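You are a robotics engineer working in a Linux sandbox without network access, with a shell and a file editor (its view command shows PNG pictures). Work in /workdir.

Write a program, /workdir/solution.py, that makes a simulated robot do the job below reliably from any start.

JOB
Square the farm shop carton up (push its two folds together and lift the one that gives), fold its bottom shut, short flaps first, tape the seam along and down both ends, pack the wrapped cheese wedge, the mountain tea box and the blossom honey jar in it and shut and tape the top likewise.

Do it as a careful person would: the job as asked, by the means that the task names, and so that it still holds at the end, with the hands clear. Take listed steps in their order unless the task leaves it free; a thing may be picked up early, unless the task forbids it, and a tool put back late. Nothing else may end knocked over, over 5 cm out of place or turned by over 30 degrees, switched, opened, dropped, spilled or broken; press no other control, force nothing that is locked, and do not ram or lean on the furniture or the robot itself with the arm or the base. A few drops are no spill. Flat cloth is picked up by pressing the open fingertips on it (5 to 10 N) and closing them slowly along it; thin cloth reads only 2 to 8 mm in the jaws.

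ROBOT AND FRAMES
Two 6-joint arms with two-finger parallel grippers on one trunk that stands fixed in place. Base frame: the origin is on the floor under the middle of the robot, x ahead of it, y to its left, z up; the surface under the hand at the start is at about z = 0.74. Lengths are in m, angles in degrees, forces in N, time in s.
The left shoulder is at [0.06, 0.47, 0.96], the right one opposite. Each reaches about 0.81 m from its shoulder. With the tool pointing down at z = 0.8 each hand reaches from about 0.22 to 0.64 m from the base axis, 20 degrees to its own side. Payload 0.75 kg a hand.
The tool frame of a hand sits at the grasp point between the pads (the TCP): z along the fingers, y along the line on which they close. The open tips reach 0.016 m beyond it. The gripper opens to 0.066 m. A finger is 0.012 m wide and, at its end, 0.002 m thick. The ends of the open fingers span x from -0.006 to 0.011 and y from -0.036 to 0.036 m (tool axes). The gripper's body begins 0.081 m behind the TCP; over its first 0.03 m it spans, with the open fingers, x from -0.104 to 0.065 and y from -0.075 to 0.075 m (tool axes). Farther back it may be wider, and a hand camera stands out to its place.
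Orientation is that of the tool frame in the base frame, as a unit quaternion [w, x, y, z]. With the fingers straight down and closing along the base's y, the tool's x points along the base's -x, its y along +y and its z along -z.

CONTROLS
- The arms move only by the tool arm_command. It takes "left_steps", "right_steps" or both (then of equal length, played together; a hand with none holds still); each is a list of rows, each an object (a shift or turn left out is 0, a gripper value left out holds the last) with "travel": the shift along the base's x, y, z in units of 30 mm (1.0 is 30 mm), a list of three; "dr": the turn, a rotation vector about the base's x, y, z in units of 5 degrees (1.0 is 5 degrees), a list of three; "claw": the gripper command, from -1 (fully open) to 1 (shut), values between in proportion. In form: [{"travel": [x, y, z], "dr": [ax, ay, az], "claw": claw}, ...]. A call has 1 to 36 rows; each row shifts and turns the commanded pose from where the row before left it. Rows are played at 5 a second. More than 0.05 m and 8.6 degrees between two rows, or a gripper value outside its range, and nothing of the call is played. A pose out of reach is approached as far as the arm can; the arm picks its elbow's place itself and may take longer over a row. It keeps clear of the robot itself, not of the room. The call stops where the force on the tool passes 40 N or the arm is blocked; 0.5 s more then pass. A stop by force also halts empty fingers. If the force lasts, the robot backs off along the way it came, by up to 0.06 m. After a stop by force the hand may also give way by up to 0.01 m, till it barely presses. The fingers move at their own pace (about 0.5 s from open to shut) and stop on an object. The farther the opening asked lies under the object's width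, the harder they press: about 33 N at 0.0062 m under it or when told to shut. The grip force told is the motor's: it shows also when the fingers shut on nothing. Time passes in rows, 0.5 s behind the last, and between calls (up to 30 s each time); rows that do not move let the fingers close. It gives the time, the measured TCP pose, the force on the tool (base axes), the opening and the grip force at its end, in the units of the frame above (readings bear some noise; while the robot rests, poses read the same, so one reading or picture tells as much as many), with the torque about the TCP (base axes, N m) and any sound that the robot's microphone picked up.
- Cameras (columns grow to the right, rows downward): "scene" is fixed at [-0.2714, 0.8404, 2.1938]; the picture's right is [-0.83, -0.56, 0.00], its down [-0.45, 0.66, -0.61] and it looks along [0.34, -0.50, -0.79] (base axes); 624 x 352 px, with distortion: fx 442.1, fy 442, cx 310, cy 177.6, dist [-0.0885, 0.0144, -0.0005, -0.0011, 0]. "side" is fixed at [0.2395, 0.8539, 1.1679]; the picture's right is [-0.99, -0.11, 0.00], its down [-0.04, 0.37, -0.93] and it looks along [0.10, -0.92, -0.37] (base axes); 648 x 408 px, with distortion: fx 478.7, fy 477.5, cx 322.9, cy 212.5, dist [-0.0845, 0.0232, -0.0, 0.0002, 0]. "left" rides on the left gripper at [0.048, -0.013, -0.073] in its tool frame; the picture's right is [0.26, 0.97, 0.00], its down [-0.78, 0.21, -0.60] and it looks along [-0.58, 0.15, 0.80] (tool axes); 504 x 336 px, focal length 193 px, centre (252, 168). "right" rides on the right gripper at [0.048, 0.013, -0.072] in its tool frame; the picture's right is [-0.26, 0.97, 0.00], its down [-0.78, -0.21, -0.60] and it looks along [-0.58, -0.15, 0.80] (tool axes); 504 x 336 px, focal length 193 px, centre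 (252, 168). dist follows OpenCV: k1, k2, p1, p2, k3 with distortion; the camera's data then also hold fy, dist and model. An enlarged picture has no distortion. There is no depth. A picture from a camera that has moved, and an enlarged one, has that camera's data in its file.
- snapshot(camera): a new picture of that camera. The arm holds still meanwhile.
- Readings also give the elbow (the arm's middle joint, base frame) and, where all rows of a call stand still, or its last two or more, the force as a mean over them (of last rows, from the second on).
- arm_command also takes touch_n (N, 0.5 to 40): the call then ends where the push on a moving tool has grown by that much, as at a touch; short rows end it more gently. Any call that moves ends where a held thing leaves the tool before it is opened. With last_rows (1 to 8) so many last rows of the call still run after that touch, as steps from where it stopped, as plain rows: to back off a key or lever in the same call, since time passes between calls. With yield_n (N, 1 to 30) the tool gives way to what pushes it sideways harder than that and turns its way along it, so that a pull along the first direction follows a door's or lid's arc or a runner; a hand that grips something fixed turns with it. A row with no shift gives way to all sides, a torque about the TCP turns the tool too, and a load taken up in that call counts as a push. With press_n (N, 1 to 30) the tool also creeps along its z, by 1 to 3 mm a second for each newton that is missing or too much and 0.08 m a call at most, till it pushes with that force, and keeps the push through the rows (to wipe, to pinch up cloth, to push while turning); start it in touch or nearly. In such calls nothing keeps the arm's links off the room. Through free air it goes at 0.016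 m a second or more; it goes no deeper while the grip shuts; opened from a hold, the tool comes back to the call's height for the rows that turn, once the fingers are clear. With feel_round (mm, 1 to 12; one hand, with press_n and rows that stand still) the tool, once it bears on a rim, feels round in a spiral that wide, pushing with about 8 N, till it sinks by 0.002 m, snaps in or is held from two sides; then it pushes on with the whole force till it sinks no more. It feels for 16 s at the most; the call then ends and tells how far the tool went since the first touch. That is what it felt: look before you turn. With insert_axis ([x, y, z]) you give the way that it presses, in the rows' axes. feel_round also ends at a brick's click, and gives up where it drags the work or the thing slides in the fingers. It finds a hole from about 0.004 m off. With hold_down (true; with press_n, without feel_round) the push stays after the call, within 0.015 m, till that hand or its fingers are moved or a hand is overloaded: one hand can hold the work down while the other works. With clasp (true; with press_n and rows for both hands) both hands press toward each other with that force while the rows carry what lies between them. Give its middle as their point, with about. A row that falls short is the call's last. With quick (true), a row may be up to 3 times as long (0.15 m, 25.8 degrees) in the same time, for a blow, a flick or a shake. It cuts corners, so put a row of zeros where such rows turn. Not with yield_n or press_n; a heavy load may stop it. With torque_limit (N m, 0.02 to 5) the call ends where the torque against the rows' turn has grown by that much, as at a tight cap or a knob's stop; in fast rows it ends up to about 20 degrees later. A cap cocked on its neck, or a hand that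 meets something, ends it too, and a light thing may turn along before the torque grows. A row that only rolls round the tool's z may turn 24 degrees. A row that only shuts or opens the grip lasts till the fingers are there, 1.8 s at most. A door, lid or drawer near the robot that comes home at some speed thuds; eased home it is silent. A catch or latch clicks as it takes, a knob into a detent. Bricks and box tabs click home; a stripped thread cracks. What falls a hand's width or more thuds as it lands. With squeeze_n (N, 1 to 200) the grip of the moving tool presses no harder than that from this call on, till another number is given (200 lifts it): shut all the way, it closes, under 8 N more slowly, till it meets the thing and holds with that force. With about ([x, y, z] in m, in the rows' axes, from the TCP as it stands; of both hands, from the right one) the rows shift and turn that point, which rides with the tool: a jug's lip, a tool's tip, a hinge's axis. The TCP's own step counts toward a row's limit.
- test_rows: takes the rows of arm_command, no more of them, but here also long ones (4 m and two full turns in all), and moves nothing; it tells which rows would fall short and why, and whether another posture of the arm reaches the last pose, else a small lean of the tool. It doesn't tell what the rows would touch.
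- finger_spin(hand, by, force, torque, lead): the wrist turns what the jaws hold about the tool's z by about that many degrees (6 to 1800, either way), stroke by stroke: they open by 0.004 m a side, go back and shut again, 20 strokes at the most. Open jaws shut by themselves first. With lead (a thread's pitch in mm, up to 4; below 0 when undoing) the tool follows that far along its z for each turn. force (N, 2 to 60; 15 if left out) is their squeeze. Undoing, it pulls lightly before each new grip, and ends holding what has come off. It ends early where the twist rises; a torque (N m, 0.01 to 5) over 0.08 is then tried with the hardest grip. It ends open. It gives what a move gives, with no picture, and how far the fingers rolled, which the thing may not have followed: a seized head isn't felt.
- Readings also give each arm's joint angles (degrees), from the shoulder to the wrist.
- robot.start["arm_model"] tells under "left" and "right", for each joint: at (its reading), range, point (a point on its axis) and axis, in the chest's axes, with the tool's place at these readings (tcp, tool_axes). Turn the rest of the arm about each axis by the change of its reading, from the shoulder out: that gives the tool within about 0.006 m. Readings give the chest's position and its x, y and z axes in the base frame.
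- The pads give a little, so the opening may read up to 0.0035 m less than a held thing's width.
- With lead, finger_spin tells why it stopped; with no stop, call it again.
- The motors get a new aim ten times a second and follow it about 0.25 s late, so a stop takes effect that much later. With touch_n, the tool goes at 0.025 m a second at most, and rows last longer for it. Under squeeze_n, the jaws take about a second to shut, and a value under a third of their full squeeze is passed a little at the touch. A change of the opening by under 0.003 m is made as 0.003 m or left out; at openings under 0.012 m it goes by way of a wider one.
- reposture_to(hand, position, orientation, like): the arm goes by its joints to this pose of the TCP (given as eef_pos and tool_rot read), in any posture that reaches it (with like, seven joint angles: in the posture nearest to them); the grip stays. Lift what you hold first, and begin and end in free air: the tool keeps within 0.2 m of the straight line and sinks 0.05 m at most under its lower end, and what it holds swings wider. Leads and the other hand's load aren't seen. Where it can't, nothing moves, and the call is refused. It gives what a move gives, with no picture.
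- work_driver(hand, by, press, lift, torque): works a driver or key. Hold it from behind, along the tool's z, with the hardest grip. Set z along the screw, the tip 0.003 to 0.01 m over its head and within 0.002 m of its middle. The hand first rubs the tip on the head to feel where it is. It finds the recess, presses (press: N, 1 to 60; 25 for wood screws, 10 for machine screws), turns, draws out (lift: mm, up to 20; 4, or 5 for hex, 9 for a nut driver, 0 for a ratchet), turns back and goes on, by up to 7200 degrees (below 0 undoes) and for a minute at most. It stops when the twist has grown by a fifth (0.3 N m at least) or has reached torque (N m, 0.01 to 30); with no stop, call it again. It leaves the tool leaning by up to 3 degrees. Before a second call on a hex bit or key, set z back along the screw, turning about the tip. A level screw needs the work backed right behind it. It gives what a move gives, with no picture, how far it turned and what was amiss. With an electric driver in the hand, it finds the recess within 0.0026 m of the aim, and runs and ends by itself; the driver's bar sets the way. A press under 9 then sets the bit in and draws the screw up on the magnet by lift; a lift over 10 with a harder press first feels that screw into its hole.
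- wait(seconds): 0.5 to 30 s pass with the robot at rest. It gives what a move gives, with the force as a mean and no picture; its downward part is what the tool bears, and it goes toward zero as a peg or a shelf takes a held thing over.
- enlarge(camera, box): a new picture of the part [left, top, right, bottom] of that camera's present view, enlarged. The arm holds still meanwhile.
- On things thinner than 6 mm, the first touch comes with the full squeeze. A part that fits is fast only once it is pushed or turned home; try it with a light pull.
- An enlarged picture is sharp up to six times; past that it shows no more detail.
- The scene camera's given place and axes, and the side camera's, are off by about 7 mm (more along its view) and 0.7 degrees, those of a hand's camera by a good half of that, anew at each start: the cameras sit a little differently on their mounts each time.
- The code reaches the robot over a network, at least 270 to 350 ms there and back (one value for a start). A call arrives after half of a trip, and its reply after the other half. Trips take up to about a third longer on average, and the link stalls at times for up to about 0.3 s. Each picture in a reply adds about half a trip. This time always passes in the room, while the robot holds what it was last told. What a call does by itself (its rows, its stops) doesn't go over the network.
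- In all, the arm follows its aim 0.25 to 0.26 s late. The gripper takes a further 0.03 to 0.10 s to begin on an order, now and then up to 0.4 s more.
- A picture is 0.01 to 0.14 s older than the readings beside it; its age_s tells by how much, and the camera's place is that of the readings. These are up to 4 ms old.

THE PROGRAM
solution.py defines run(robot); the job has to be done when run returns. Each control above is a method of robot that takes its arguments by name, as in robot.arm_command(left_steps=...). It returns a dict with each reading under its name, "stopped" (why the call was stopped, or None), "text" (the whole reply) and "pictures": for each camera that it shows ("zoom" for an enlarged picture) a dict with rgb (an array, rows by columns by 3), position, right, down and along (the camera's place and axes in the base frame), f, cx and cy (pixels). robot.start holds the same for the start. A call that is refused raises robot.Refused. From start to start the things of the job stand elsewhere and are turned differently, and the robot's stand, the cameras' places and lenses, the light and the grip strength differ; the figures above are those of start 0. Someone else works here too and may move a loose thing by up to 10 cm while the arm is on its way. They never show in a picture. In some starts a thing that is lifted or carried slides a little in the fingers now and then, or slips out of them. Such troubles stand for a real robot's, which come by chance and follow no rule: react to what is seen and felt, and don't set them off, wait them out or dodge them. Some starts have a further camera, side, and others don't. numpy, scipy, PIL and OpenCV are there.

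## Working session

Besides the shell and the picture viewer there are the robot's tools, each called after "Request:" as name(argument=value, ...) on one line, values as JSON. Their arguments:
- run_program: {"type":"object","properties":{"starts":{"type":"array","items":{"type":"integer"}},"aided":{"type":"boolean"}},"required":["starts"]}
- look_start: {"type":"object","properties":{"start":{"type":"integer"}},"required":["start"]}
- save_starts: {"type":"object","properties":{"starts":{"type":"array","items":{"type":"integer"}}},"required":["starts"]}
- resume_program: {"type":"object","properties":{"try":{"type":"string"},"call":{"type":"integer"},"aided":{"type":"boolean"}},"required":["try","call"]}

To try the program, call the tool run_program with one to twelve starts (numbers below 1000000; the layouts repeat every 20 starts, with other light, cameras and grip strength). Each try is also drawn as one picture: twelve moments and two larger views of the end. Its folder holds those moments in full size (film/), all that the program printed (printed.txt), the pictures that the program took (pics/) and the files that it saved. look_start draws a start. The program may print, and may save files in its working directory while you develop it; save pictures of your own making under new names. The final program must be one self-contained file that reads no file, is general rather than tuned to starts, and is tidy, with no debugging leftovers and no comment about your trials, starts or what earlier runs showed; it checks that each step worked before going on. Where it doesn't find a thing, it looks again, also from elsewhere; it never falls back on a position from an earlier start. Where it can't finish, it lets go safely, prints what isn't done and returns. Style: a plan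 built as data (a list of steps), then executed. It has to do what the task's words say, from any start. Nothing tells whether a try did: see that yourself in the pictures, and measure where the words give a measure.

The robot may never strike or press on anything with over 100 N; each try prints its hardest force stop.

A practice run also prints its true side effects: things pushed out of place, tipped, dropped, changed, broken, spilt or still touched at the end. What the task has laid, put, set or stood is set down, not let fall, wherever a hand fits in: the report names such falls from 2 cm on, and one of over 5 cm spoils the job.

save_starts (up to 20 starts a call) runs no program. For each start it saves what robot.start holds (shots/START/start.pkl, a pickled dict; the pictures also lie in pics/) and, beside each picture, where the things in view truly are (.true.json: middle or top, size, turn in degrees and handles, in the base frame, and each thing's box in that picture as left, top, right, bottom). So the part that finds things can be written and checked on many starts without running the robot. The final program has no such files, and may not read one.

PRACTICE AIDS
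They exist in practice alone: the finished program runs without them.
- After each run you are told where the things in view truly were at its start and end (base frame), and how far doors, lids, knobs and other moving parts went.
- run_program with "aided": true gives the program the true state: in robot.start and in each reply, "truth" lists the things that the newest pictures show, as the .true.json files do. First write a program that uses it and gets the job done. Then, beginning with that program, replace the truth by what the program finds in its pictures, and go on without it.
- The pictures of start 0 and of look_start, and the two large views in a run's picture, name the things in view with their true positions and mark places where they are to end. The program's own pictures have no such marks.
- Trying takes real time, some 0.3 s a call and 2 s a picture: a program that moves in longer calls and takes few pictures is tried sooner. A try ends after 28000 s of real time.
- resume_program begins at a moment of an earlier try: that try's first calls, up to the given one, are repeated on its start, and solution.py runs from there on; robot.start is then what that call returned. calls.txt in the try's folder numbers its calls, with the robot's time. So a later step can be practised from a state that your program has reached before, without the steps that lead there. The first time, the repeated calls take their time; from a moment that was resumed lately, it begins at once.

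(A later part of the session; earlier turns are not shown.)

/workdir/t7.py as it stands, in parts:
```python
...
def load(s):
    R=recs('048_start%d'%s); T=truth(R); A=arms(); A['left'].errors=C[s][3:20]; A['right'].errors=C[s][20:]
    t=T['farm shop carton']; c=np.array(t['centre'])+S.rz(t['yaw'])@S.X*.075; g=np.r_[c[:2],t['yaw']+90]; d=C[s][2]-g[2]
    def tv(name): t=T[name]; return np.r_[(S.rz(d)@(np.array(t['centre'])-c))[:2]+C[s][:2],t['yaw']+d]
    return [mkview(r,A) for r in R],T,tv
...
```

```bash
cd /workdir; cat x/mot.py; for f in e17 e26 e28 e29 e30 e31 e32 e33 e34 e35 s1; do echo "#### $f"; cat x/$f.py; done
```

```text
np.set_printoptions(precision=3,suppress=True,linewidth=170)
OFFS={10:{'right':[-1.03,0.13,0.16,4.26,-1.82,1.83],'left':[-0.51,0.06,0.13,2.01,0.2,-0.15]}}
def unit(v): v=np.array(v,float); return v/np.linalg.norm(v)
def frame(z,y=None,x=None):
    z=unit(z)
    if y is not None: x=unit(np.cross(y,z))
    else: x=unit(np.array(x,float)-z*np.dot(x,z))
    return np.c_[x,np.cross(z,x),z]
def claw(w): return float(np.clip(1-2*w/0.066,-1,1))
FRIC=np.array([0.16,0.56,0.48,0.19,0.24,0.18]); SAG=np.array([0,0.09,0.07,0.5,0.4,1.0])
def grav(h,q,load=None):
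    p,R,O,A=fk(h,q,True); e=O[2];w=O[3]
    ms=[(0.8,O[0]+(e-O[0])*0.7,2),(0.32,e+(w-e)*0.35,3),(0.41,e+(w-e)*0.8,4),(0.12,w+R[:,2]*0.04,5),(0.6,w+R[:,2]*0.11-R[:,0]*0.02,6)]
    if load is not None: ms.append((load[0],p+R@load[1],6))
    return np.array([sum(A[j]@np.cross(c-O[j],[0,0,-9.81*m]) for m,c,k in ms if k>j) for j in range(6)])
COMP=np.array([0.45,0.2,0.2,0.6,0.55,0.8])
def jt(h,q,F,r):
    p,R,O,A=fk(h,q,True); return np.einsum('ij,ij->i',A,np.cross(p+R@r-O,F))
class Count:
    def __init__(s,rb,n): s.rb=rb; s.n=n; s.start=rb.start; s.Refused=rb.Refused; s.hook=None
    def __getattr__(s,k):
        def f(**kw):
            if s.hook: s.hook()
            s.n+=1; return getattr(s.rb,k)(**kw)
        return f
RES=None; BB=[]
class Bot:
    def keep(s):
        s.hist[s.rb.n]=dict(cmd=dict(s.cmd),aim=dict(s.aim),lean=dict(s.lean),T=dict(s.T),mem=dict(s.mem),f=dict(s.f),at=dict(s.at),load=dict(s.load)); pickle.dump(s.hist,open('state.pkl','wb'))
    def __init__(s,robot,off):
        s.rb=robot; s.r=robot.start; s.off={h:np.array(v,float) for h,v in off.items()}
        s.cmd={h:s.read(h) for h in SH}; s.log=open('log.txt','w'); s.n=0; s.T={}; s.tr(s.r)
        s.aim={h:s.q(h)+s.off[h] for h in SH}; s.lean={h:np.zeros(6) for h in SH}; s.load={h:None for h in SH}; s.verbose=True; s.f={h:np.zeros(3) for h in SH}; s.at={h:np.array([0,0,0.016]) for h in SH}
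        for h in SH: s.cmd[h]=fk(h,s.q(h)-SAG*grav(h,s.q(h)))
    def tr(s,r):
        for t in r.get('truth') or []: s.T[t['name'].replace('farm shop carton ','')]=t
    def say(s,*a): print(*a,file=s.log,flush=True)
    def read(s,h): return np.array(s.r[h+'_eef_pos']),q2R(s.r[h+'_tool_rot'])
    def q(s,h):
        q=joints(s.r,h); k=ik(h,*s.read(h),q); return k if k is not None and np.abs(k-q).max()<0.3 else q
    def pose(s,h): return fk(h,s.q(h)+s.off[h])
    def goal(s,h): return fk(h,s.aim[h])
    def F(s,h): return np.array(s.r[h+'_wrist_force'])
    def go(s,left=None,right=None,v=0.03,w=7,hold=0,free='lr',**kw):
        P={h:(p if isinstance(p,list) else [p]) for h,p in (('left',left),('right',right)) if p is not None}
        n=max(len(p) for p in P.values()); rows={h:[] for h in P}; cur={h:s.goal(h) for h in P}; c={h:(s.cmd[h],s.aim[h],s.lean[h]) for h in P}; cs={h:[] for h in P}
        for i in range(n):
            W={h:P[h][min(i,len(P[h])-1)] for h in P}
            m=max(1,*[int(np.ceil(max(np.linalg.norm(W[h][0]-cur[h][0])/v,np.linalg.norm(logR(W[h][1]@cur[h][1].T))/w)-1e-6)) for h in P])
            for h in P:
                p0,R0=cur[h]; p1,R1=np.array(W[h][0],float),W[h][1]; d=logR(R1@R0.T); f0=s.f[h]; s.f[h]=np.array(W[h][3],float) if len(W[h])>3 else np.zeros(3)
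                for k in range(1,m+1):
                    cm,q0,ln=c[h]
                    q=ik(h,p0+(p1-p0)*k/m,rv(d*k/m)@R0,q0)
                    if q is None: raise RuntimeError(f'{h} out of reach {p1}')
                    if (q<LIM[:,0]).any() or (q>LIM[:,1]).any(): s.say('LIMIT',h,q)
                    ln=np.clip(ln+(q-q0)/0.3,-1,1)
                    tau=jt(h,q,f0+(s.f[h]-f0)*k/m,s.at[h])+(jt(h,q,[0,0,9.81*s.load[h][0]],s.load[h][1]) if s.load[h] else 0)
                    pr,Rr=fk(h,q-s.off[h]+FRIC*ln-SAG*grav(h,q)+COMP*tau); dp=pr-cm[0]; dr=logR(Rr@cm[1].T)
                    dp*=min(1,0.049/(np.linalg.norm(dp)+1e-9)); dr*=min(1,8.5/(np.linalg.norm(dr)+1e-9))
                    row={'travel':list(dp/0.03),'dr':list(dr/5)}
                    if len(W[h])>2 and W[h][2] is not None and k==1: row['claw']=claw(W[h][2])
                    rows[h].append(row); c[h]=((cm[0]+dp,rv(dr)@cm[1]),q,ln); cs[h].append(c[h])
                cur[h]=(p1,R1)
        for h in P: rows[h]+=[{}]*hold; cs[h]+=[cs[h][-1]]*hold
        N=len(rows[h])
        for i in range(0,N,36):
            s.r=s.rb.arm_command(**{h+'_steps':rows[h][i:i+36] for h in P},**kw); s.tr(s.r)
            for h in P: s.cmd[h],s.aim[h],s.lean[h]=(s.read(h),s.q(h)+s.off[h],np.zeros(6)) if s.r['stopped'] else cs[h][min(i+35,N-1)]
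            if 'reach' in s.r.get('text','') or 'short' in s.r.get('text',''): s.say('TEXT',s.r['text'][:300].replace('\n',' '))
            if 'heard' in s.r.get('text',''): s.say('   HEARD',s.r['text'].split('heard')[-1][:60].strip())
            if s.r['stopped']: s.say('STOP',s.r['stopped'][:90]); break
        for h in P:
            p,R=s.pose(h); e=p-cur[h][0]; er=logR(R@cur[h][1].T)
            if s.verbose: s.say(' c%d'%s.rb.n,h[0],p,'e',(e*1000).round(1),er.round(1),'F',s.F(h).round(0),'w',s.r[h+'_grip_width'],'q',s.q(h).round(0).astype(int))
            if h[0] in free and not s.r['stopped'] and np.linalg.norm(e)<0.04: s.cmd[h]=(s.cmd[h][0]+0.5*e,rv(0.5*er)@s.cmd[h][1])
        return s.r['stopped']
    def grip(s,h,wd,**kw):
        s.r=s.rb.arm_command(**{h+'_steps':[{'claw':claw(wd)},{},{}]},**kw); s.tr(s.r); s.say(' grip',h,s.r[h+'_grip_width'],s.r[h+'_finger_force'],s.r['stopped'])
    def view(s,tag,c=None,r=0.25,cams=('scene','side')):
        for cam in cams:
            pic=s.P0[cam] if cam in ('scene','side') else None
            if c is None or pic is None: rr=s.rb.snapshot(camera=cam); im=rr['pictures'][cam]
            else:
                X=np.array([pic['right'],pic['down'],pic['along']])@(np.array(c)-pic['position']); u,v=pic['f']*X[:2]/X[2]+[pic['cx'],pic['cy']]; d=pic['f']*r/X[2]; H,W=pic['rgb'].shape[:2]
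                rr=s.rb.enlarge(camera=cam,box=[int(max(u-d,0)),int(max(v-d*0.6,0)),int(min(u+d,W)),int(min(v+d*0.6,H))]); im=rr['pictures']['zoom']
            s.tr(rr); cv2.imwrite('v%02d_%s_%s.png'%(s.n,tag,cam),im['rgb'][:,:,::-1])
        s.n+=1; s.state(tag)
    def state(s,tag):
        T=s.T; c=T.get('farm shop carton',{})
        s.say('#',tag,'c%d'%s.rb.n,c.get('centre'),c.get('yaw'),c.get('tilt'),' '.join('%s=%.0f'%(''.join(w[0] for w in n.split()),t['now']) for n,t in sorted(T.items()) if abs(t.get('now',0))>0.6 and n not in('back wall','left wall')))
def boot(robot,st):
    import os
    b=Bot(Count(robot,0),OFFS[st]); b.P0=CAMS[st]; b.hist={}; b.mem={}; b.rb.hook=b.keep; BB.append(b)
    if RES:
        n,d=pickle.loads(RES); b.rb.n=n; b.__dict__.update(d); b.tr(robot.start)
    return b
CAMS={}
#### e17
def run(robot):
    b=boot(robot,10); b.mem['dry']=(A([0.393,-0.055,0.8665]),np.c_[[0.05,1,0],[1,-0.05,0.],[0,0,-1]],90); c,R,th=cfit(b)
    X=unit([R[0,0],R[1,0],0]); a=np.degrees(np.arctan2(X[1],X[0])); zh=0.9135
    def at(u,z,t): return {h:tip([*(c+X*s*(0.113-u))[:2],zh+z],lean(a+(180 if s>0 else 0),t,a-90)) for h,s in(('left',1),('right',-1))}
    b.verbose=False; IN=[at(0.05,0.003,20),at(0.043,-0.024,15),at(0.03,-0.038,8)]; OUT=IN[::-1][1:]+[at(0.045,0.03,20)]
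    for k in range(2): b.r=b.rb.wait(seconds=30)
    flaps(b,'in'); both(b,OUT,v=0.015); flaps(b,'80s')
    for k in range(4): both(b,IN+OUT,v=0.015,free='')
    flaps(b,'4x')
    both(b,IN+[at(0.02,-0.04,0),at(0.014,-0.04,-6)],v=0.01,hold=2,free=''); flaps(b,'in'); b.r=b.rb.wait(seconds=20); flaps(b,'in')
    both(b,[at(0.03,-0.036,6),at(0.043,-0.024,15),at(0.05,0.0,20),at(0.045,0.04,25),at(0.02,0.09,30)],v=0.015); c,R,th=cfit(b); b.verbose=True
    b.go(left=([0.33,0.2,1.05],DOWN,0.04))
    a=np.degrees(np.arctan2(R[1,0],R[0,0]))-90; p0=c+Rz(a)@[-0.0765,0,0]; p0[2]=0.938; c1=A([0.37,-0.03,0.938]); p1=c1+[0,-0.0765,0]
    R0=Rz(a-90)@DOWN
    b.go(right=[([0.35,-0.15,1.05],lean(55,10,-20),0.04),(p0+[0,0,0.09],lean(55,10,a-90)),(p0+[0,0,0.06],R0),(p0,R0)],hold=2); b.grip('right',0,squeeze_n=15); b.grip('right',0); cfit(b)
    cc=A([c[0],c[1],0.938])
    b.go(right=[(cc+(c1-cc)*k+Rz(a+(90-a)*k)@[-0.0765,0,0],Rz((a-90)*(1-k))@DOWN) for k in np.arange(1,10)/9],w=5,hold=2); cfit(b)
    b.grip('right',0.03,squeeze_n=200); b.go(right=(p1+[0,0,0.09],lean(50,12,0)))
    b.mem['dry']=(A([0.37,-0.03,0.8665]),np.c_[[-1,0,0],[0,1,0.],[0,0,-1]],90); c,R,th=cfit(b); F=cframe(c,R); at=long_way(c,F,0.9175)
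    W=at(0,0.06,0.06,35,35); up=A([0,0.04,0.04]); dn=A([0,-0.04,0.04])
    b.go(left=[([0.33,0.17,1.04],lean(-90,15,-90)),(W['left'][0]+up,W['left'][1])],right=[([0.37,-0.18,1.04],lean(90,20,45),0.0),(W['right'][0]+dn,W['right'][1])])
    both(b,[at(-10,0.062,0.062,35,35)],hold=2)
    for L in ([at(10,0.062,0.062,35,35),at(25,0.064,0.064,35,35)],[at(45,0.062,0.06,35,35)],[at(60,0.058,0.055,35,38)],[at(75,0.056,0.05,33,40,-0.02,0.02,10)],[at(90,0.055,0.05,25,40,-0.045,0.045,20)]):
        both(b,L,v=0.006,w=4,hold=1,free=''); cfit(b)
        if abs(b.F('left')[1]-b.F('right')[1])>42: return
    b.view('both',c+[0,0,0.04],cams=('scene','side'))
    both(b,[at(90,0.055,0.05,12,40,-0.06,0.06,25,-0.002),at(90,0.055,0.05,0,40,-0.07,0.06,30,-0.004)],v=0.006,w=4,hold=1,free=''); cfit(b)
    W=at(90,0.055,0.05,0,40,-0.07,0.06,30,0.06); b.go(right=[W['right'],([0.36,-0.3,1.02],DOWN,0.066)]); cfit(b)
    b.view('hold',c+[0,0,0.04],cams=('scene','side','left'))
#### e26
def run(robot):
    b=boot(robot,10); T=[-1,0,0]; b.load['right']=(0.2,A([0.04,0,0.05])); y=-0.044; xw=0.4835; xn=0.2555; zt=0.9185; b.at['right']=b.mem['r']
    V=lambda tag,x,cams=('scene',): (inhand(b),cfit(b),b.view(tag,[x,y,0.90],0.12,cams=cams))
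    W=lambda x,z,psi,F=(0,0,0):(*gunat(b,[x,y,z],T,psi),None,F)
    p,R=b.goal('left'); b.go(left=[(p+[0,0,0.04],R),(p+[0,0.15,0.07],R),([0.42,0.14,1.0],lean(-70,30,-135))],v=0.015,free='')
    b.go(right=[W(0.38,zt+0.012,66,(0,0,-7)),W(0.29,zt+0.012,40,(0,0,-7))],v=0.006,w=3,hold=1,free=''); V('near',0.33)
    R=lean(-70,35,-160); b.go(left=[tip([0.45,-0.03,zt+0.05],R),(*tip([0.45,-0.03,zt+0.01],R),0.03)],hold=2); b.go(left=(*tip([0.45,-0.03,zt],R),None,(0,0,-14)),v=0.003,hold=2,free='')
    b.go(right=[W(xn+0.005,zt+0.012,25,(0,0,-6)),W(xn-0.008,zt+0.008,15,(4,0,-4)),W(xn-0.012,zt-0.004,10,(6,0,0))],v=0.004,w=3,hold=1,free=''); V('edge',xn,('scene','side'))
    b.go(right=[W(xn-0.012,zt-0.045,10,(6,0,0))],v=0.004,w=3,hold=1,free=''); V('wall',xn,('scene','side'))
    for psi in (30,45,55):
        b.go(right=[W(xn-0.012,zt-0.045,psi,(2,0,0))],v=0.004,w=3,hold=1,free=''); b.say(b.r['text'].split('chest axes')[-1][60:],b.r.get('sound')); V('cut%d'%psi,xn,('side',))
    b.go(right=[W(xn-0.04,zt-0.03,50),W(xn-0.04,zt+0.05,50)],v=0.006,w=3,hold=1,free=''); V('away',xn,('scene','side'))
#### e28
def run(robot):
    b=boot(robot,10); T=[-1,0,0]; y=-0.042; xw=0.4835; xn=0.2555; zt=0.9185; b.at['right']=b.mem['r']
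    V=lambda tag,x,cams=('scene',): (b.say('   mean',b.r.get('right_mean force')),inhand(b))
    W=lambda x,z,psi,F=(0,0,0):(*gunat(b,[x,y,z],T,psi),None,F)
    b.go(right=[W(xn-0.005,zt+0.012,33,(0,0,-6)),W(xn-0.022,zt+0.005,28),W(xn-0.02,zt-0.018,15)],v=0.004,w=3,hold=4,free=''); V('edge',xn)
    for f in (0,4,8,12,16): b.go(right=[W(xn-0.012,zt-0.018,15,(f,0,0))],v=0.004,w=3,hold=4,free=''); V('wall',xn)
    for z in (0.03,0.04,0.05,0.06): b.go(right=[W(xn-0.012,zt-z,15,(16,0,0))],v=0.004,w=3,hold=4,free=''); V('wall',xn)
    for psi in (35,45,50,55): b.go(right=[W(xn-0.012,zt-0.06,psi,(3,0,0))],v=0.004,w=3,hold=1,free='')
    b.go(right=[W(xn-0.04,zt-0.03,50),W(xn-0.04,zt+0.05,50)],v=0.01,w=3,hold=1,free='')
    b.go(right=jline(b,'right',gunat(b,[0.33,-0.3,0.98],T,60)),free='')
    p,R=b.goal('left'); b.go(left=[(p+[0,0,0.06],R),([0.3,0.05,1.03],lean(-70,20,-80)),([0.19,-0.02,0.96],lean(-40,20,0),0.066)],hold=2); b.view('end',None,cams=('left',))
#### e29
def run(robot):
    b=boot(robot,10); T=[-1,0,0]; b.load['right']=(0.2,A([0.04,0,0.05])); y=-0.047; xw=0.4835; xn=0.2565; zt=0.9185; b.at['right']=b.mem['r']
    V=lambda tag,x,cams=('scene',): (inhand(b),b.view(tag,[x,y,0.90],0.1,cams=cams))
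    def W(x,z,psi,F=(0,0,0),d=0):
        p,R=gunat(b,[x,y,z],T,psi); return p,rv([0,d,0])@R,None,F
    p,R=b.goal('left'); b.go(left=(p+[0,0,-0.006],R),v=0.004,hold=1,free='')
    b.go(right=W(xw+0.012,0.878,78),v=0.004,hold=2); inhand(b); G,r=b.mem['G'],b.mem['r']
    for d in (0,4,8,12,16):
        b.mem['G'],b.mem['r']=G,r; b.go(right=W(xw+0.012,0.878,78,(-6,0,0),d),v=0.003,w=1,hold=4,free=''); b.say('  d',d,b.r['right_mean force'],b.r['left_mean force']); h='rip' in b.r['text'].split('chest axes')[-1]; inhand(b)
        if h: break
    V('wall',xw); b.mem['G'],b.mem['r']=G,r; d+=2
    for z in (0.89,0.9,0.91): b.mem['G'],b.mem['r']=G,r; b.go(right=W(xw+0.012,z,78,(-6,0,0),d),v=0.003,w=1,hold=2,free=''); inhand(b)
    b.go(right=W(xw+0.012,0.92,76,(-2,0,0)),v=0.003,w=1,hold=2,free=''); V('up',xw)
    b.go(right=[W(xw+0.008,0.931,74),W(xw-0.005,0.931,72,(0,0,-8)),W(xw-0.09,0.93,66,(0,0,-9))],v=0.004,hold=1,free=''); V('mid',xw-0.05)
#### e30
def putgun(b,c,yaw):
    G=Rz(yaw); p=A([*c,0])+G@[-0.045,-0.0175,0]; p[2]=0.7605; R=G@Rz(180)@DOWN
    b.go(right=jline(b,'right',(p+[0.05,0,0.25],R)),w=8,v=0.04,hold=1,free='')
    b.go(right=[(p+[0.04,0,0.15],R),(p+[0,0,0.05],R)],v=0.015,hold=1,free=''); b.load['right']=None
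    b.go(right=(p,R),v=0.008,hold=2,free=''); b.grip('right',0.066)
    b.go(right=[(p+[0,0,0.1],R),(p+[0.03,0.05,0.2],Rz(-90)@DOWN)]); b.tr(b.rb.snapshot(camera='right')); b.say(b.T['red tape gun'])
def flipw(c,gam,roll,half,tilt,sg=-1):
    F=Rz(gam); out={}
    for h,s in(('left',1),('right',-1)):
        Rt=F@Ry(sg*(roll-(15 if h=='right' else 0)))@frame([0,-s,0],x=[0,0,1])@Ry(tilt)
        n=-s*F[:,1]; out[h]=tip(A(c)-n*half,Rt,touchpt(Rt,n))
    return out
def run(robot):
    b=boot(robot,10); b.mem['dry']=(A([0.369,-0.039,0.8665]),np.c_[[-1,0,0],[0,1,0.],[0,0,-1]],90)
    b.go(left=[([0.25,0.1,1.05],lean(-40,20,0)),([0.36,0.25,1.0],DOWN)])
    putgun(b,[0.394,-0.536],10); c,R,th=cfit(b); F=cframe(c,R); g0=np.degrees(np.arctan2(F[1,0],F[0,0])); c[2]=0.8665
    W=flipw(c+[0,0,0.05],g0,0,0.078+0.05,-20)
    b.go(left=jline(b,'left',W['left']),right=jline(b,'right',(W['right'][0]+[0,0,0.05],W['right'][1])),w=8,v=0.04)
    both(b,[flipw(c,g0,0,0.078+0.03,-15),flipw(c,g0,0,0.078+0.01,-15)],hold=2); both(b,[flipw(c,g0,0,0.078+0.004,-15)],v=0.005,hold=1); half=0.078-0.009
    both(b,[flipw(c,g0,0,half,-15)],v=0.004,hold=2,free=''); b.view('clasp',c,cams=('scene',)); cfit(b)
    c1=A([0.37,-0.05,0.93])
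    both(b,[flipw(c+[0,0,0.03],g0,0,half,-10),flipw(c1,g0,0,half,0)],v=0.015,free=''); cfit(b)
    both(b,[flipw(c1,g0,k,half,0) for k in range(10,91,10)],w=6,free=''); cfit(b); b.view('air',c1,cams=('scene',))
    both(b,[flipw(c1,g0,k,half,0) for k in range(100,181,10)],w=6,free=''); cfit(b)
    c2=A([0.36,-0.06,0.7945])
    both(b,[flipw(c2+[0,0,0.06],-20,180,half,15),flipw(c2+[0,0,0.02],-20,180,half,15)],v=0.015,w=4,free=''); cfit(b)
    both(b,[flipw(c2,-20,180,half,15)],v=0.005,hold=2,free=''); cfit(b)
    both(b,[flipw(c2,-20,180,0.09,15)],v=0.005,free=''); both(b,[flipw(c2+[0,0,0.03],-20,180,0.12,20),flipw(c2+[0,0,0.12],-20,150,0.13,10)],v=0.02)
    cfit(b); b.view('stood',c2,cams=('scene','side'))
#### e31
def flipw(c,gam,roll,half,tilt,sg=-1):
    F=Rz(gam); out={}
    for h,s in(('left',1),('right',-1)):
        Rt=F@Ry(sg*(roll-(15 if h=='right' else 0)))@frame([0,-s,0],x=[0,0,1])@Ry(tilt)
        n=-s*F[:,1]; out[h]=tip(A(c)-n*half,Rt,touchpt(Rt,n))
    return out
def longat(c,F,zh):
    X,Y,Z=F.T; o=A([c[0],c[1],zh])
    def at(beta,r,t,face=1):
        s,k=np.sin(np.radians(beta)),np.cos(np.radians(beta)); out={}
        for h,sg in(('left',1),('right',-1)):
            R=F@Rx(-sg*t)@Rz(90*sg)@DOWN
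            out[h]=tip(o+sg*Y*(0.0765-r*s+face*0.007*k)+Z*(r*k+face*0.002*s),R,(0.0025,0,0.016))
        return out
    return at
def run(robot):
    b=boot(robot,10); b.mem['end']='top'; b.mem['dry']=(A([0.36,-0.015,0.7925]),Rz(-18),90); half=0.069
    c2=A([0.355,-0.012,0.7945])
    both(b,[flipw(A([0.36,-0.06,0.81]),-20,180,half,15),flipw(c2+[0,0,0.015],-17,180,half,15),flipw(c2,-17,180,half,15)],v=0.008,hold=2,free='')
    both(b,[flipw(c2,-17,180,0.09,15)],v=0.005,free=''); both(b,[flipw(c2+[0,0,0.03],-17,180,0.12,20),flipw(c2+[0,0,0.16],-17,160,0.13,10)],v=0.02)
    c,R,th=cfit(b); F=cframe(c,R); at=longat(c,F,0.8435)
    W=at(0,0.11,15); b.go(left=jline(b,'left',W['left']),right=jline(b,'right',W['right']),w=8,v=0.04)
    both(b,[at(10,0.10,15,-1),at(15,0.06,15,-1)],hold=2)
    for L in ([-10],[-30],[-50,-65],[-75]):
        both(b,[at(k,0.055,15,-1) for k in L],v=0.006,hold=1,free=''); cfit(b)
    b.view('out',c+[0,0,0.04],cams=('scene',))
    both(b,[at(k,0.055,15,-1) for k in (-50,-30,-5)],v=0.01,free=''); both(b,[at(-5,0.12,15,-1)]); cfit(b); b.view('splay',c+[0,0,0.04],cams=('scene','side'))
    b.go(left=[([0.38,0.25,1.0],lean(0,10,30)),([0.41,0.368,0.9],lean(0,18,0))],right=([0.3,-0.3,1.03],DOWN),hold=2); b.view('goods',None,cams=('left',))
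#### e32
def pack(b,c,F,p,yaw,h,u,roll,w):
    R=Rz(yaw)@Ry(-18)@DOWN; p=A([*p,0.74+h]); up=A([0,0,1.])
    b.go(left=[(p+up*0.2,R,0.066),(p+up*0.07,R),(p+up*0.035,R)],hold=2); b.go(left=(p,R),v=0.012,hold=1); b.grip('left',0.0,squeeze_n=15); b.grip('left',0.0)
    R2=F@Ry(-roll)@Rx(-18)@Rz(-90)@DOWN; a=np.radians(roll); q=A([c[0],c[1],0.7485+h*np.cos(a)+0.026*abs(np.sin(a))])+F@[u,0,0]
    b.go(left=[(p+up*0.03,R),(p+up*0.2,R),(q+up*0.19+F@[-u/2,0.02,0],R2),(q+up*0.17+F@[-u/2,0,0],R2)],hold=2)
    b.go(left=[(q+up*0.08+F@[-u/4,0,0],R2),(q+up*0.02,R2)],v=0.012,hold=1); b.go(left=(q,R2),v=0.005,hold=1,free=''); cfit(b); b.view('in',c+[0,0,0.04],cams=('scene',))
    b.grip('left',0.066,squeeze_n=200); b.go(left=[(q-R2[:,2]*0.02+up*0.015,R2),(q+up*0.08+F@[-u/2,0,0],R2),(q+up*0.18+F@[-u/2,0.02,0],R2)],v=0.015); b.tr(b.rb.snapshot(camera='left'))
    b.say([(k,F.T@(A(t['centre'])-c),t['yaw'],t['tilt']) for k,t in b.T.items() if k.split()[-1] in('wedge','box','jar')])
def run(robot):
    b=boot(robot,10); b.mem['dry']=(A([0.353,-0.018,0.7925]),Rz(-18),90); c,R,th=cfit(b); F=cframe(c,R)
    pack(b,c,F,[0.447,0.368],0,0.03,0.052,20,0.04)
    pack(b,c,F,[0.58,0.296],9,0.03,-0.052,-20,0.05)
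    pack(b,c,F,[0.30,0.38],-40,0.05,0,0,0.05); cfit(b); b.view('packed',c+[0,0,0.04],cams=('left','scene'))
#### e33
def run(robot):
    b=boot(robot,10); b.mem['dry']=(A([0.357,-0.005,0.7925]),Rz(-17),90); c,R,th=cfit(b); F=cframe(c,R); X,Y,Z=F.T; o=A([c[0],c[1],0.8395])
    def at(u,z,t,k=0): return {h:tip(o+X*s*(0.113-u)+Z*z,F@Rx(s*t)@Ry(s*k)@Rz(0 if s>0 else 180)@DOWN,(0.0025,0,0.016)) for h,s in(('left',-1),('right',1))}
    W=at(-0.025,0.11,30); b.go(left=[(*w,0.0) for w in jline(b,'left',W['left'])],right=[(*w,0.0) for w in jline(b,'right',W['right'])],w=8,v=0.04); both(b,[at(-0.018,0.06,28)],hold=2)
    for u,z,t in((0.01,0.058,25),(0.03,0.052,22),(0.05,0.025,18),(0.052,0.003,14),(0.046,-0.018,10)):
        both(b,[at(u,z,t)],v=0.006,hold=1,free=''); cfit(b)
    b.view('in',c+[0,0,0.04],cams=('scene',))
    both(b,[at(0.05,0.0,14),at(0.045,0.04,20),at(0.02,0.1,28)],v=0.01); c,R,th=cfit(b); F=cframe(c,R); X,Y,Z=F.T; o=A([c[0],c[1],0.8435])
    RH=F@Rz(90)@DOWN; H=lambda z,t=0:tip(o+Y*0.035+Z*z,F@Rx(-t)@Rz(90)@DOWN,(0.0025,0,0.016))
    def right(beta,r,t):
        s,k=np.sin(np.radians(beta)),np.cos(np.radians(beta)); return tip(o-Y*(0.0765-r*s+0.007*k)+Z*(r*k+0.002*s),F@Rx(t)@Rz(90)@DOWN,(0.0025,0,0.016))
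    P=right(-45,0.075,40)
    b.go(left=[(*w,0.066) for w in jline(b,'left',H(0.09,12))],right=[(*w,0.04) for w in jline(b,'right',(P[0]+Z*0.07-Y*0.02,P[1]))],w=8,v=0.04)
    b.go(left=H(0.03,5),right=right(-48,0.06,40),hold=2); b.go(left=H(-0.033),v=0.006,hold=1,free=''); cfit(b); b.view('hold',c+[0,0,0.04],cams=('scene',))
    for L in ([(-30,0.06,40),(-10,0.06,38)],[(10,0.062,35)],[(30,0.062,35)],[(50,0.06,35)],[(70,0.058,35)],[(90,0.055,35)]):
        b.go(right=[right(*k) for k in L],v=0.006,hold=1,free=''); cfit(b)
    b.view('first',c+[0,0,0.04],cams=('scene','side'))
#### e34
def run(robot):
    b=boot(robot,10); b.mem['dry']=(A([0.357,-0.005,0.7925]),Rz(-17),90); c,R,th=cfit(b); F=cframe(c,R); X,Y,Z=F.T; o=A([c[0],c[1],0.8395])
    def at(u,z,t,k=0): return {h:tip(o+X*s*(0.113-u)+Z*z,F@Rx(s*t)@Ry(s*k)@Rz(0 if s>0 else 180)@DOWN,(0.0025,0,0.016)) for h,s in(('left',-1),('right',1))}
    for u,z,t in((0.04,-0.03,8),(0.032,-0.036,6),(0.028,-0.039,6)):
        both(b,[at(u,z,t)],v=0.006,hold=1,free=''); b.mem['end']='top'; flaps(b)
    b.r=b.rb.wait(seconds=15); flaps(b)
    both(b,[at(0.043,-0.024,10),at(0.05,0.0,14),at(0.045,0.04,20),at(0.02,0.1,28)],v=0.01); c,R,th=cfit(b); F=cframe(c,R); X,Y,Z=F.T; o=A([c[0],c[1],0.8435])
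    RH=F@Rz(90)@DOWN; H=lambda z,t=0:tip(o+Y*0.035+Z*z,F@Rx(-t)@Rz(90)@DOWN,(0.0025,0,0.016))
    def right(beta,r,t):
        s,k=np.sin(np.radians(beta)),np.cos(np.radians(beta)); return tip(o-Y*(0.0765-r*s+0.007*k)+Z*(r*k+0.002*s),F@Rx(t)@Rz(90)@DOWN,(0.0025,0,0.016))
    P=right(-45,0.075,40)
    b.go(left=[(*w,0.066) for w in jline(b,'left',H(0.09,12))],right=[(*w,0.04) for w in jline(b,'right',(P[0]+Z*0.07-Y*0.02,P[1]))],w=8,v=0.04)
    b.go(left=H(0.03,5),right=right(-48,0.06,40),hold=2); b.go(left=H(-0.033),v=0.006,hold=1,free=''); cfit(b); b.view('hold',c+[0,0,0.04],cams=('scene',))
    for L in ([(-30,0.06,40),(-10,0.06,38)],[(10,0.062,35)],[(30,0.062,35)],[(50,0.06,35)],[(70,0.058,35)],[(90,0.055,35)]):
        b.go(right=[right(*k) for k in L],v=0.006,hold=1,free=''); cfit(b)
    b.view('first',c+[0,0,0.04],cams=('scene','side'))
#### e35
def run(robot):
    b=boot(robot,10)
    def st(tag):
        b.tr(b.rb.snapshot(camera='scene')); b.tr(b.rb.snapshot(camera='side')); b.say('#',tag,[(k[:8],t['centre'],t['yaw'],t['tilt']) for k,t in b.T.items() if k in('farm shop carton','mountain tea box')])
    b.go(left=([0.4,0.3,0.95],DOWN)); st('0'); c=cpos(b)+[0,-0.075,0]; c[2]=0.7525
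    W=lambda p,a,dz:tip(A(p)+[0,0,dz],Rz(a)@DOWN,(0.0025,0,0.016))
    b.go(right=[(*W(c,0,0.1),0.066),W(c,0,0.02)],hold=2); b.go(right=W(c,0,-0.014),v=0.005,hold=2,free=''); st('press')
    b.go(right=W(c+[0,-0.1,0],0,-0.014),v=0.01,hold=1,free=''); st('-y')
    b.go(right=W(c+[0,-0.1,0],25,-0.014),w=4,hold=1,free=''); st('rot')
    b.go(right=W(c,0,-0.014),v=0.01,w=4,hold=1,free=''); st('back')
    b.go(right=W(c,0,0.1))
    R=lean(-20,38,-20); t=A([0.58,0.296,0.78]); W=lambda d:(*tip(t+d,R,(0.008,0,0.016)),0.02)
    b.go(left=[W([0,0,0.08]),W([0,0,0.015])],hold=2); b.go(left=W([0,0,-0.02]),v=0.005,hold=2,free=''); st('press')
    b.go(left=W([-0.08,0.02,-0.02]),v=0.008,hold=1,free=''); st('drag'); b.go(left=W([-0.08,0.02,0.08])); st('up')
#### s1
def run(robot):
    global SPY
    SPY = Spy(robot, 0); rig = Rig(SPY)
    try:
        TAG[0] = 'start'
        for s in SIDES: rig.look(s)
        rig.travel(PARK, above=1.0)
        TAG[0] = 'survey'
        for side, spots in (('right', [(0.4, -0.2), (0.45, -0.5)]), ('left', [(0.42, 0.25), (0.45, 0.0)])):
            for x, y in spots:
                sight = leaning(-60 * SIDES[side], 12, -20 * SIDES[side])
                pose = tips_at(vec(x, y, TABLE) - sight[:, 2] * 0.42, sight @ GAZE.T, rig[side].camera.p, opening=WIDE)
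                say(side, pose.p, inverse(side, pose))
                if not reachable(side, pose): continue
                rig.travel({side: pose}); rig.look(side)
            rig.travel({side: PARK[side]})
        SPY.snapshot(camera='scene'); T = SPY.truth; t = T['farm shop carton']
        c = vec(*t['centre']) + rz(t['yaw']) @ X * 0.075
        for side in ('right', 'left'):
            TAG[0] = 'cal'; P = viewpoints(rig[side], c, (0.3, 0.38, 0.46), 0.9); say(side, len(P))
            for pose in most_varied(rig[side], P, 14):
                rig.travel({side: pose}); rig.look(side)
            for k in (['red tape gun'] if side == 'right' else ['wrapped cheese wedge', 'mountain tea box', 'blossom honey jar']):
                if k not in T: continue
                TAG[0] = k; P = viewpoints(rig[side], vec(*T[k]['centre']), (0.24, 0.32), 0.88)
                if len(P) < 2: say('no view', k); continue
                for pose in most_varied(rig[side], P, 2):
                    rig.travel({side: pose}); rig.look(side)
            rig.travel({side: PARK[side]})
    except Exception: say(traceback.format_exc()); print('EXC')
    print('calls', SPY.n, 'clock', SPY.last['clock'])
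```

```bash
cd /workdir; cat vd.py; cat t8.py; cat t7.py; cat mos.py; ls runs | tail -20
```

```text
import pickle,cv2,numpy as np,glob,types,time,sys
from mos import mosaic
np.set_printoptions(precision=2,suppress=True,linewidth=200)
S=types.ModuleType('S'); sys.modules['S']=S; exec(''.join(open(f).read() for f in sorted(glob.glob('/workdir/src/[a-e]_*.py'))),S.__dict__)
def recs(run):
    out=[]
    with open(glob.glob(f'runs/{run}')[0]+'/views.pkl','rb') as f:
        while True:
            try: r=pickle.load(f)
            except EOFError: break
            r['pic']['rgb']=cv2.imdecode(np.frombuffer(r['png'],np.uint8),1); out.append(r)
    return out
def arms(): return {s:types.SimpleNamespace(side=s,errors=np.zeros(17)) for s in S.SIDES}
def mkview(r,A,own=False):
    a=A[r['side']]; p=r['pic']; a.opening=r['opening']
    if own: a.errors=r['errors']
    if 'joints' in r: a.joints=r['joints']
    else:
        R=np.array([p['right'],p['down'],p['along']]).T@r['camera'][1].T; a.joints=S.inverse(a.side,S.Pose(np.array(p['position'])-R@r['camera'][0],R))
    a.pose=S.true_pose(a.side,a.joints,a.errors); v=S.View(a,p); v.rec=r; return v
def show(v,parts=None,colour=None,sc=1,reach=3):
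    im=v.rec['pic']['rgb'][:,:,::-1].copy()
    if colour:
        e=v.evidence(colour); im[e==0]=im[e==0]//2+(60,0,0); im[e>0]=im[e>0]//2+(0,110,0)
    im=cv2.resize(im,None,fx=sc,fy=sc,interpolation=cv2.INTER_CUBIC)
    if parts is not None:
        for p in v.project(S.points_of(S.outline(v,parts,v.camera()),parts)): cv2.circle(im,tuple(np.int32(np.clip((p+.5)*sc-.5,-1e4,1e4)*4)),4,(255,0,255),-1,shift=2)
        for p in S.match_edges(v,parts,v.camera(),reach)[1]: cv2.circle(im,tuple(np.int32(((p+.5)*sc-.5)*4)),3,(0,255,255),-1,shift=2)
    return im
def truth(R):
    T={}
    for r in R: T.update(r['truth'])
    return T
from t7 import *
NM={'wrapped cheese wedge':S.CHEESE,'mountain tea box':S.TEA,'blossom honey jar':S.JAR,'red tape gun':S.GUN}
def job(s):
    V,T,tv=load(s); out=[]
    for name,th in NM.items():
        if name not in T: continue
        g=tv(name)
        if th is S.GUN: g[:2]+=(S.rz(g[2])@[.0367,.0098,0])[:2]
        t0=time.time(); E=[]; miss=0
        for v in V:
            p=S.search([v],th); ov=S.overlap([v],th.shape(g))
            if p is None: miss+=ov>.6
            else: e=p-g; E.append([np.hypot(*e[:2])*1000,abs(S.wrap(e[2],180 if th is S.TEA else 360))*(th is not S.JAR)])
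        E=np.array(E).reshape(-1,2); out.append('%s n%d miss%d med%s bad%d(%s) %.1fs'%(th.name[:4],len(E),miss,np.median(E,0).round(1) if len(E) else '',((E[:,0]>12)|(E[:,1]>10)).sum(),E.max(0,initial=0).round(),(time.time()-t0)/len(V)))
    A=arms(); v=[mkview(r,A) for r in recs('048_start%d'%s) if r['tag']=='survey'][0]; t0=time.time(); p=S.search([v],S.FLAT_CARTON,0.25)
    out.append('carton %s %.1fs'%(None if p is None else ((p-C[s][:3])*[1000,1000,1]).round(),time.time()-t0))
    return out
if __name__=='__main__':
    for s,o in enumerate(mp.Pool(2).map(job,range(12))): print(s,' | '.join(o))
from vd import *
import multiprocessing as mp
C=pickle.load(open('v/cal48.pkl','rb'))
def load(s):
    R=recs('048_start%d'%s); T=truth(R); A=arms(); A['left'].errors=C[s][3:20]; A['right'].errors=C[s][20:]
    t=T['farm shop carton']; c=np.array(t['centre'])+S.rz(t['yaw'])@S.X*.075; g=np.r_[c[:2],t['yaw']+90]; d=C[s][2]-g[2]
    def tv(name): t=T[name]; return np.r_[(S.rz(d)@(np.array(t['centre'])-c))[:2]+C[s][:2],t['yaw']+d]
    return [mkview(r,A) for r in R],T,tv
B=S.block
def cheese(m): return [('yellow',np.r_[B([-m[0]],[-m[2],m[2]],[0.001,m[4]]),B([m[1]],[-m[3],m[3]],[0.001,m[4]])])]
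def tea(m): return [('green',B([-m[0],m[0]],[-m[1],m[1]],[0,m[2]]))]
def jar(m): return [('gold',S.drum(0,0,m[0],[m[1],.062]))]
def gun(m): return [('red',B([m[0],m[1]],[m[2],m[3]],[m[4],m[5]])),('tape',S.drum(m[6],m[7],m[8],[m[9],m[10]])),('red',S.drum(m[6],m[7],m[11],[m[12]-.001,m[12]]))]
K={'wrapped cheese wedge':(cheese,[.06,.06,.026,.012,.04]),'mountain tea box':(tea,[.055,.026,.04]),'blossom honey jar':(jar,[.0215,.046]),'red tape gun':(gun,[-.1535,-.027,-.0295,-.0055,.012,.046,.034,.008,.055,.004,.054,.038,.055])}
def job(s):
    V,T,tv=load(s); out={}; ims=[]; st={}
    for name,(f,m) in K.items():
        if name not in T: continue
        g=tv(name); sh=lambda x:S.on_table(*f(x[3:]))(x[:3]); W=[v for v in V if np.linalg.norm(v.camera().p-[*g[:2],.76])<.45 and S.overlap([v],sh(np.r_[g,m]))>.35]
        if not W: continue
        r=S.fit_outline(W,sh,np.r_[g,m],np.r_[.001,.001,1,[.004]*len(m)],(6,3,3)); out[name]=np.r_[(r.values[:3]-g)*[1000,1000,1],r.values[3:]*1000,r.support,len(W)]
        v=min(W,key=lambda v:np.linalg.norm(v.camera().p-[*g[:2],.76])); u,w=v.project(np.r_[g[:2],.765]).astype(int)*3; h=130 if 'gun' not in name else 300
        ims.append(cv2.copyMakeBorder(show(v,sh(r.values),f(m)[0][0] if s%2 else None,3),h,h,h,h,0)[max(w,0):max(w,0)+2*h,max(u,0):max(u,0)+2*h].copy())
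        for v in W:
            for col in {c for c,_ in f(m)}:
                k=cv2.erode(v.cover([p for c,p in sh(r.values) if c==col]).astype(np.uint8),np.ones((5,5)))>0; k&=v.known&(v.saturation>.15)
                st.setdefault(col,[]).append(np.c_[v.hue[k],v.saturation[k],v.value[k]])
    for v in V:
        k=cv2.erode(v.cover([p for c,p in S.flat_carton(C[s][:3])]).astype(np.uint8),np.ones((7,7)))>0; k&=v.known; st.setdefault('card',[]).append(np.c_[v.hue[k],v.saturation[k],v.value[k]])
    return out,ims,{k:np.percentile(np.concatenate(v),[3,50,97],axis=0).T.ravel() for k,v in st.items() if len(np.concatenate(v))}
if __name__=='__main__':
    o=mp.Pool(2).map(job,range(12))
    for name in K:
        a=np.array([k[0][name] for k in o if name in k[0]]); print(name,len(a),'\n  ',np.median(a,0).round(1),'\n  ',a.std(0).round(1))
    for c in('card','yellow','gold','green','red','tape'):
        a=np.array([k[2][c] for k in o if c in k[2]]); print(c,'min',a.min(0),'max',a.max(0))
    mosaic([i for k in o[:8] for i in k[1] if i.size],'v/a.png',8,235)
import cv2,numpy as np,sys,glob
def mosaic(files,out,cols=3,w=600,labels=None):
    ims=[]
    for i,f in enumerate(files):
        im=cv2.imread(f) if isinstance(f,str) else f
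        im=cv2.resize(im,(w,int(im.shape[0]*w/im.shape[1])),interpolation=cv2.INTER_AREA if w<im.shape[1] else cv2.INTER_CUBIC)
        lab=labels[i] if labels else (f.split('/')[-1][:-4] if isinstance(f,str) else str(i))
        cv2.putText(im,lab,(4,16),0,0.55,(255,255,255),3);cv2.putText(im,lab,(4,16),0,0.55,(0,0,200),1)
        ims.append(im)
    rows=[]
    for i in range(0,len(ims),cols):
        r=ims[i:i+cols];H=max(a.shape[0] for a in r)
        r=[cv2.copyMakeBorder(a,0,H-a.shape[0],0,0,0) for a in r]
        while len(r)<min(cols,len(ims)): r.append(np.zeros_like(r[0]))
        rows.append(np.hstack(r))
    cv2.imwrite(out,np.vstack(rows))
if __name__=='__main__':
    mosaic(sys.argv[3:],'v/a.png',int(sys.argv[1]),int(sys.argv[2]))
040_start10
041_start10
042_start10
043_start10
044_start10
045_start10
046_start10
047_start10
048_start0
048_start1
048_start10
048_start11
048_start2
048_start3
048_start4
048_start5
048_start6
048_start7
048_start8
048_start9
```

```bash
cd /workdir; python3 mos.py 2 700 start0/pics/000_scene.png start0/pics/000_side.png; ls runs/046_start10 runs/046_start10/film | head -50; python3 - <<'E'
import json,glob
for s in range(20):
    f=glob.glob(f'shots/{s}/**/*.true.json',recursive=True); T={}
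    for k in f:
        d=json.load(open(k)); d=d if isinstance(d,list) else d.get('things',d)
        for t in d: T[t['name']]=t
    o=[]
    for n,a in (('farm shop carton','C'),('wrapped cheese wedge','ch'),('mountain tea box','te'),('blossom honey jar','ja'),('red tape gun','G')):
        t=T.get(n); o.append(a+('(%.2f,%.2f,%d)'%(t['centre'][0],t['centre'][1],t['yaw']) if t else '-'))
    o+=['L(%.2f,%.2f,%d)'%(t['centre'][0],t['centre'][1],t['yaw']) for n,t in T.items() if 'leaf' in n]
    print(s,' '.join(o),[n for n in T if not any(k in n for k in('carton','cheese','tea','honey','gun','leaf'))], 'side' if any('side' in k for k in f) else '')
E
```

```text
runs/046_start10:
calls.txt
film
film.png
log.txt
pics
printed.txt
solution.py
state.pkl
v00_hold_scene.png
v01_first_scene.png
v01_first_side.png

runs/046_start10/film:
00_715s.png
01_734s.png
02_735s.png
03_762s.png
04_780s.png
05_784s.png
06_786s.png
07_788s.png
08_791s.png
09_793s.png
10_794s.png
11_795s.png
0 C(0.41,-0.09,-112) ch(0.31,0.32,-118) te(0.45,0.15,60) ja(0.26,0.13,-87) G(0.36,-0.51,28) L(0.66,-0.18,-91) [] side
1 C(0.35,-0.31,-94) ch(0.31,0.01,-160) te(0.40,-0.13,22) ja(0.57,-0.03,46) G- [] side
2 C(0.47,-0.09,-98) ch(0.25,0.13,143) te(0.39,0.21,-94) ja(0.46,0.08,82) G- [] side
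3 C- ch(0.38,0.01,-59) te(0.61,0.06,54) ja(0.50,0.01,-97) G- L(0.69,-0.28,-90) [] side
4 C(0.30,-0.18,-84) ch(0.40,0.15,57) te(0.56,-0.07,-159) ja(0.28,0.18,-70) G- [] side
5 C(0.31,-0.17,-93) ch(0.35,0.14,111) te(0.50,0.14,-84) ja(0.38,-0.01,144) G- [] side
6 C(0.48,-0.08,-110) ch(0.35,0.39,157) te(0.50,0.23,86) ja(0.30,0.19,35) G(0.35,-0.43,15) [] side
7 C(0.38,-0.12,-90) ch(0.43,0.13,156) te(0.33,0.27,179) ja(0.33,0.03,93) G- [] side
8 C(0.36,-0.26,-128) ch(0.40,0.01,82) te(0.52,0.07,-74) ja(0.30,-0.07,18) G- L(0.65,-0.31,-101) [] side
9 C(0.33,-0.17,-90) ch(0.39,0.15,7) te(0.40,0.01,12) ja(0.53,0.06,-175) G(0.34,-0.59,10) L(0.68,-0.25,-90) [] side
10 C(0.38,-0.12,-90) ch(0.38,0.28,-153) te(0.53,0.11,-171) ja(0.38,0.11,-175) G- [] side
11 C(0.33,-0.18,-89) ch(0.32,0.06,24) te(0.52,0.16,-149) ja(0.45,0.04,46) G(0.57,-0.61,18) L(0.75,-0.21,-107) [] side
12 C(0.33,-0.15,-70) ch(0.58,0.14,-60) te(0.46,0.07,-114) ja(0.29,0.07,18) G- [] side
13 C(0.29,-0.16,-102) ch(0.32,0.04,-30) te(0.49,-0.06,52) ja(0.39,0.21,-17) G(0.41,-0.60,-13) L(0.68,-0.25,-87) [] side
14 C(0.47,-0.26,-85) ch(0.42,0.09,-38) te(0.54,0.04,-91) ja(0.31,0.06,177) G- [] side
15 C(0.42,-0.26,-123) ch(0.30,0.19,165) te(0.51,0.03,-99) ja(0.38,0.02,24) G- [] side
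16 C(0.38,-0.17,-60) ch(0.31,0.19,-11) te(0.51,0.05,50) ja(0.40,0.03,53) G- L(0.74,-0.22,-89) [] side
17 C(0.32,-0.22,-82) ch(0.32,0.06,91) te(0.62,-0.06,-18) ja(0.41,-0.05,38) G(0.40,-0.59,4) L(0.70,-0.36,-93) [] side
18 C(0.36,-0.15,-106) ch(0.39,0.27,-126) te(0.42,0.04,-153) ja(0.27,0.08,117) G- [] side
19 C(0.38,-0.12,-90) ch(0.48,0.16,-16) te(0.57,0.04,-99) ja(0.41,0.04,22) G(0.39,-0.54,10) L(0.73,-0.20,-90) [] side
```

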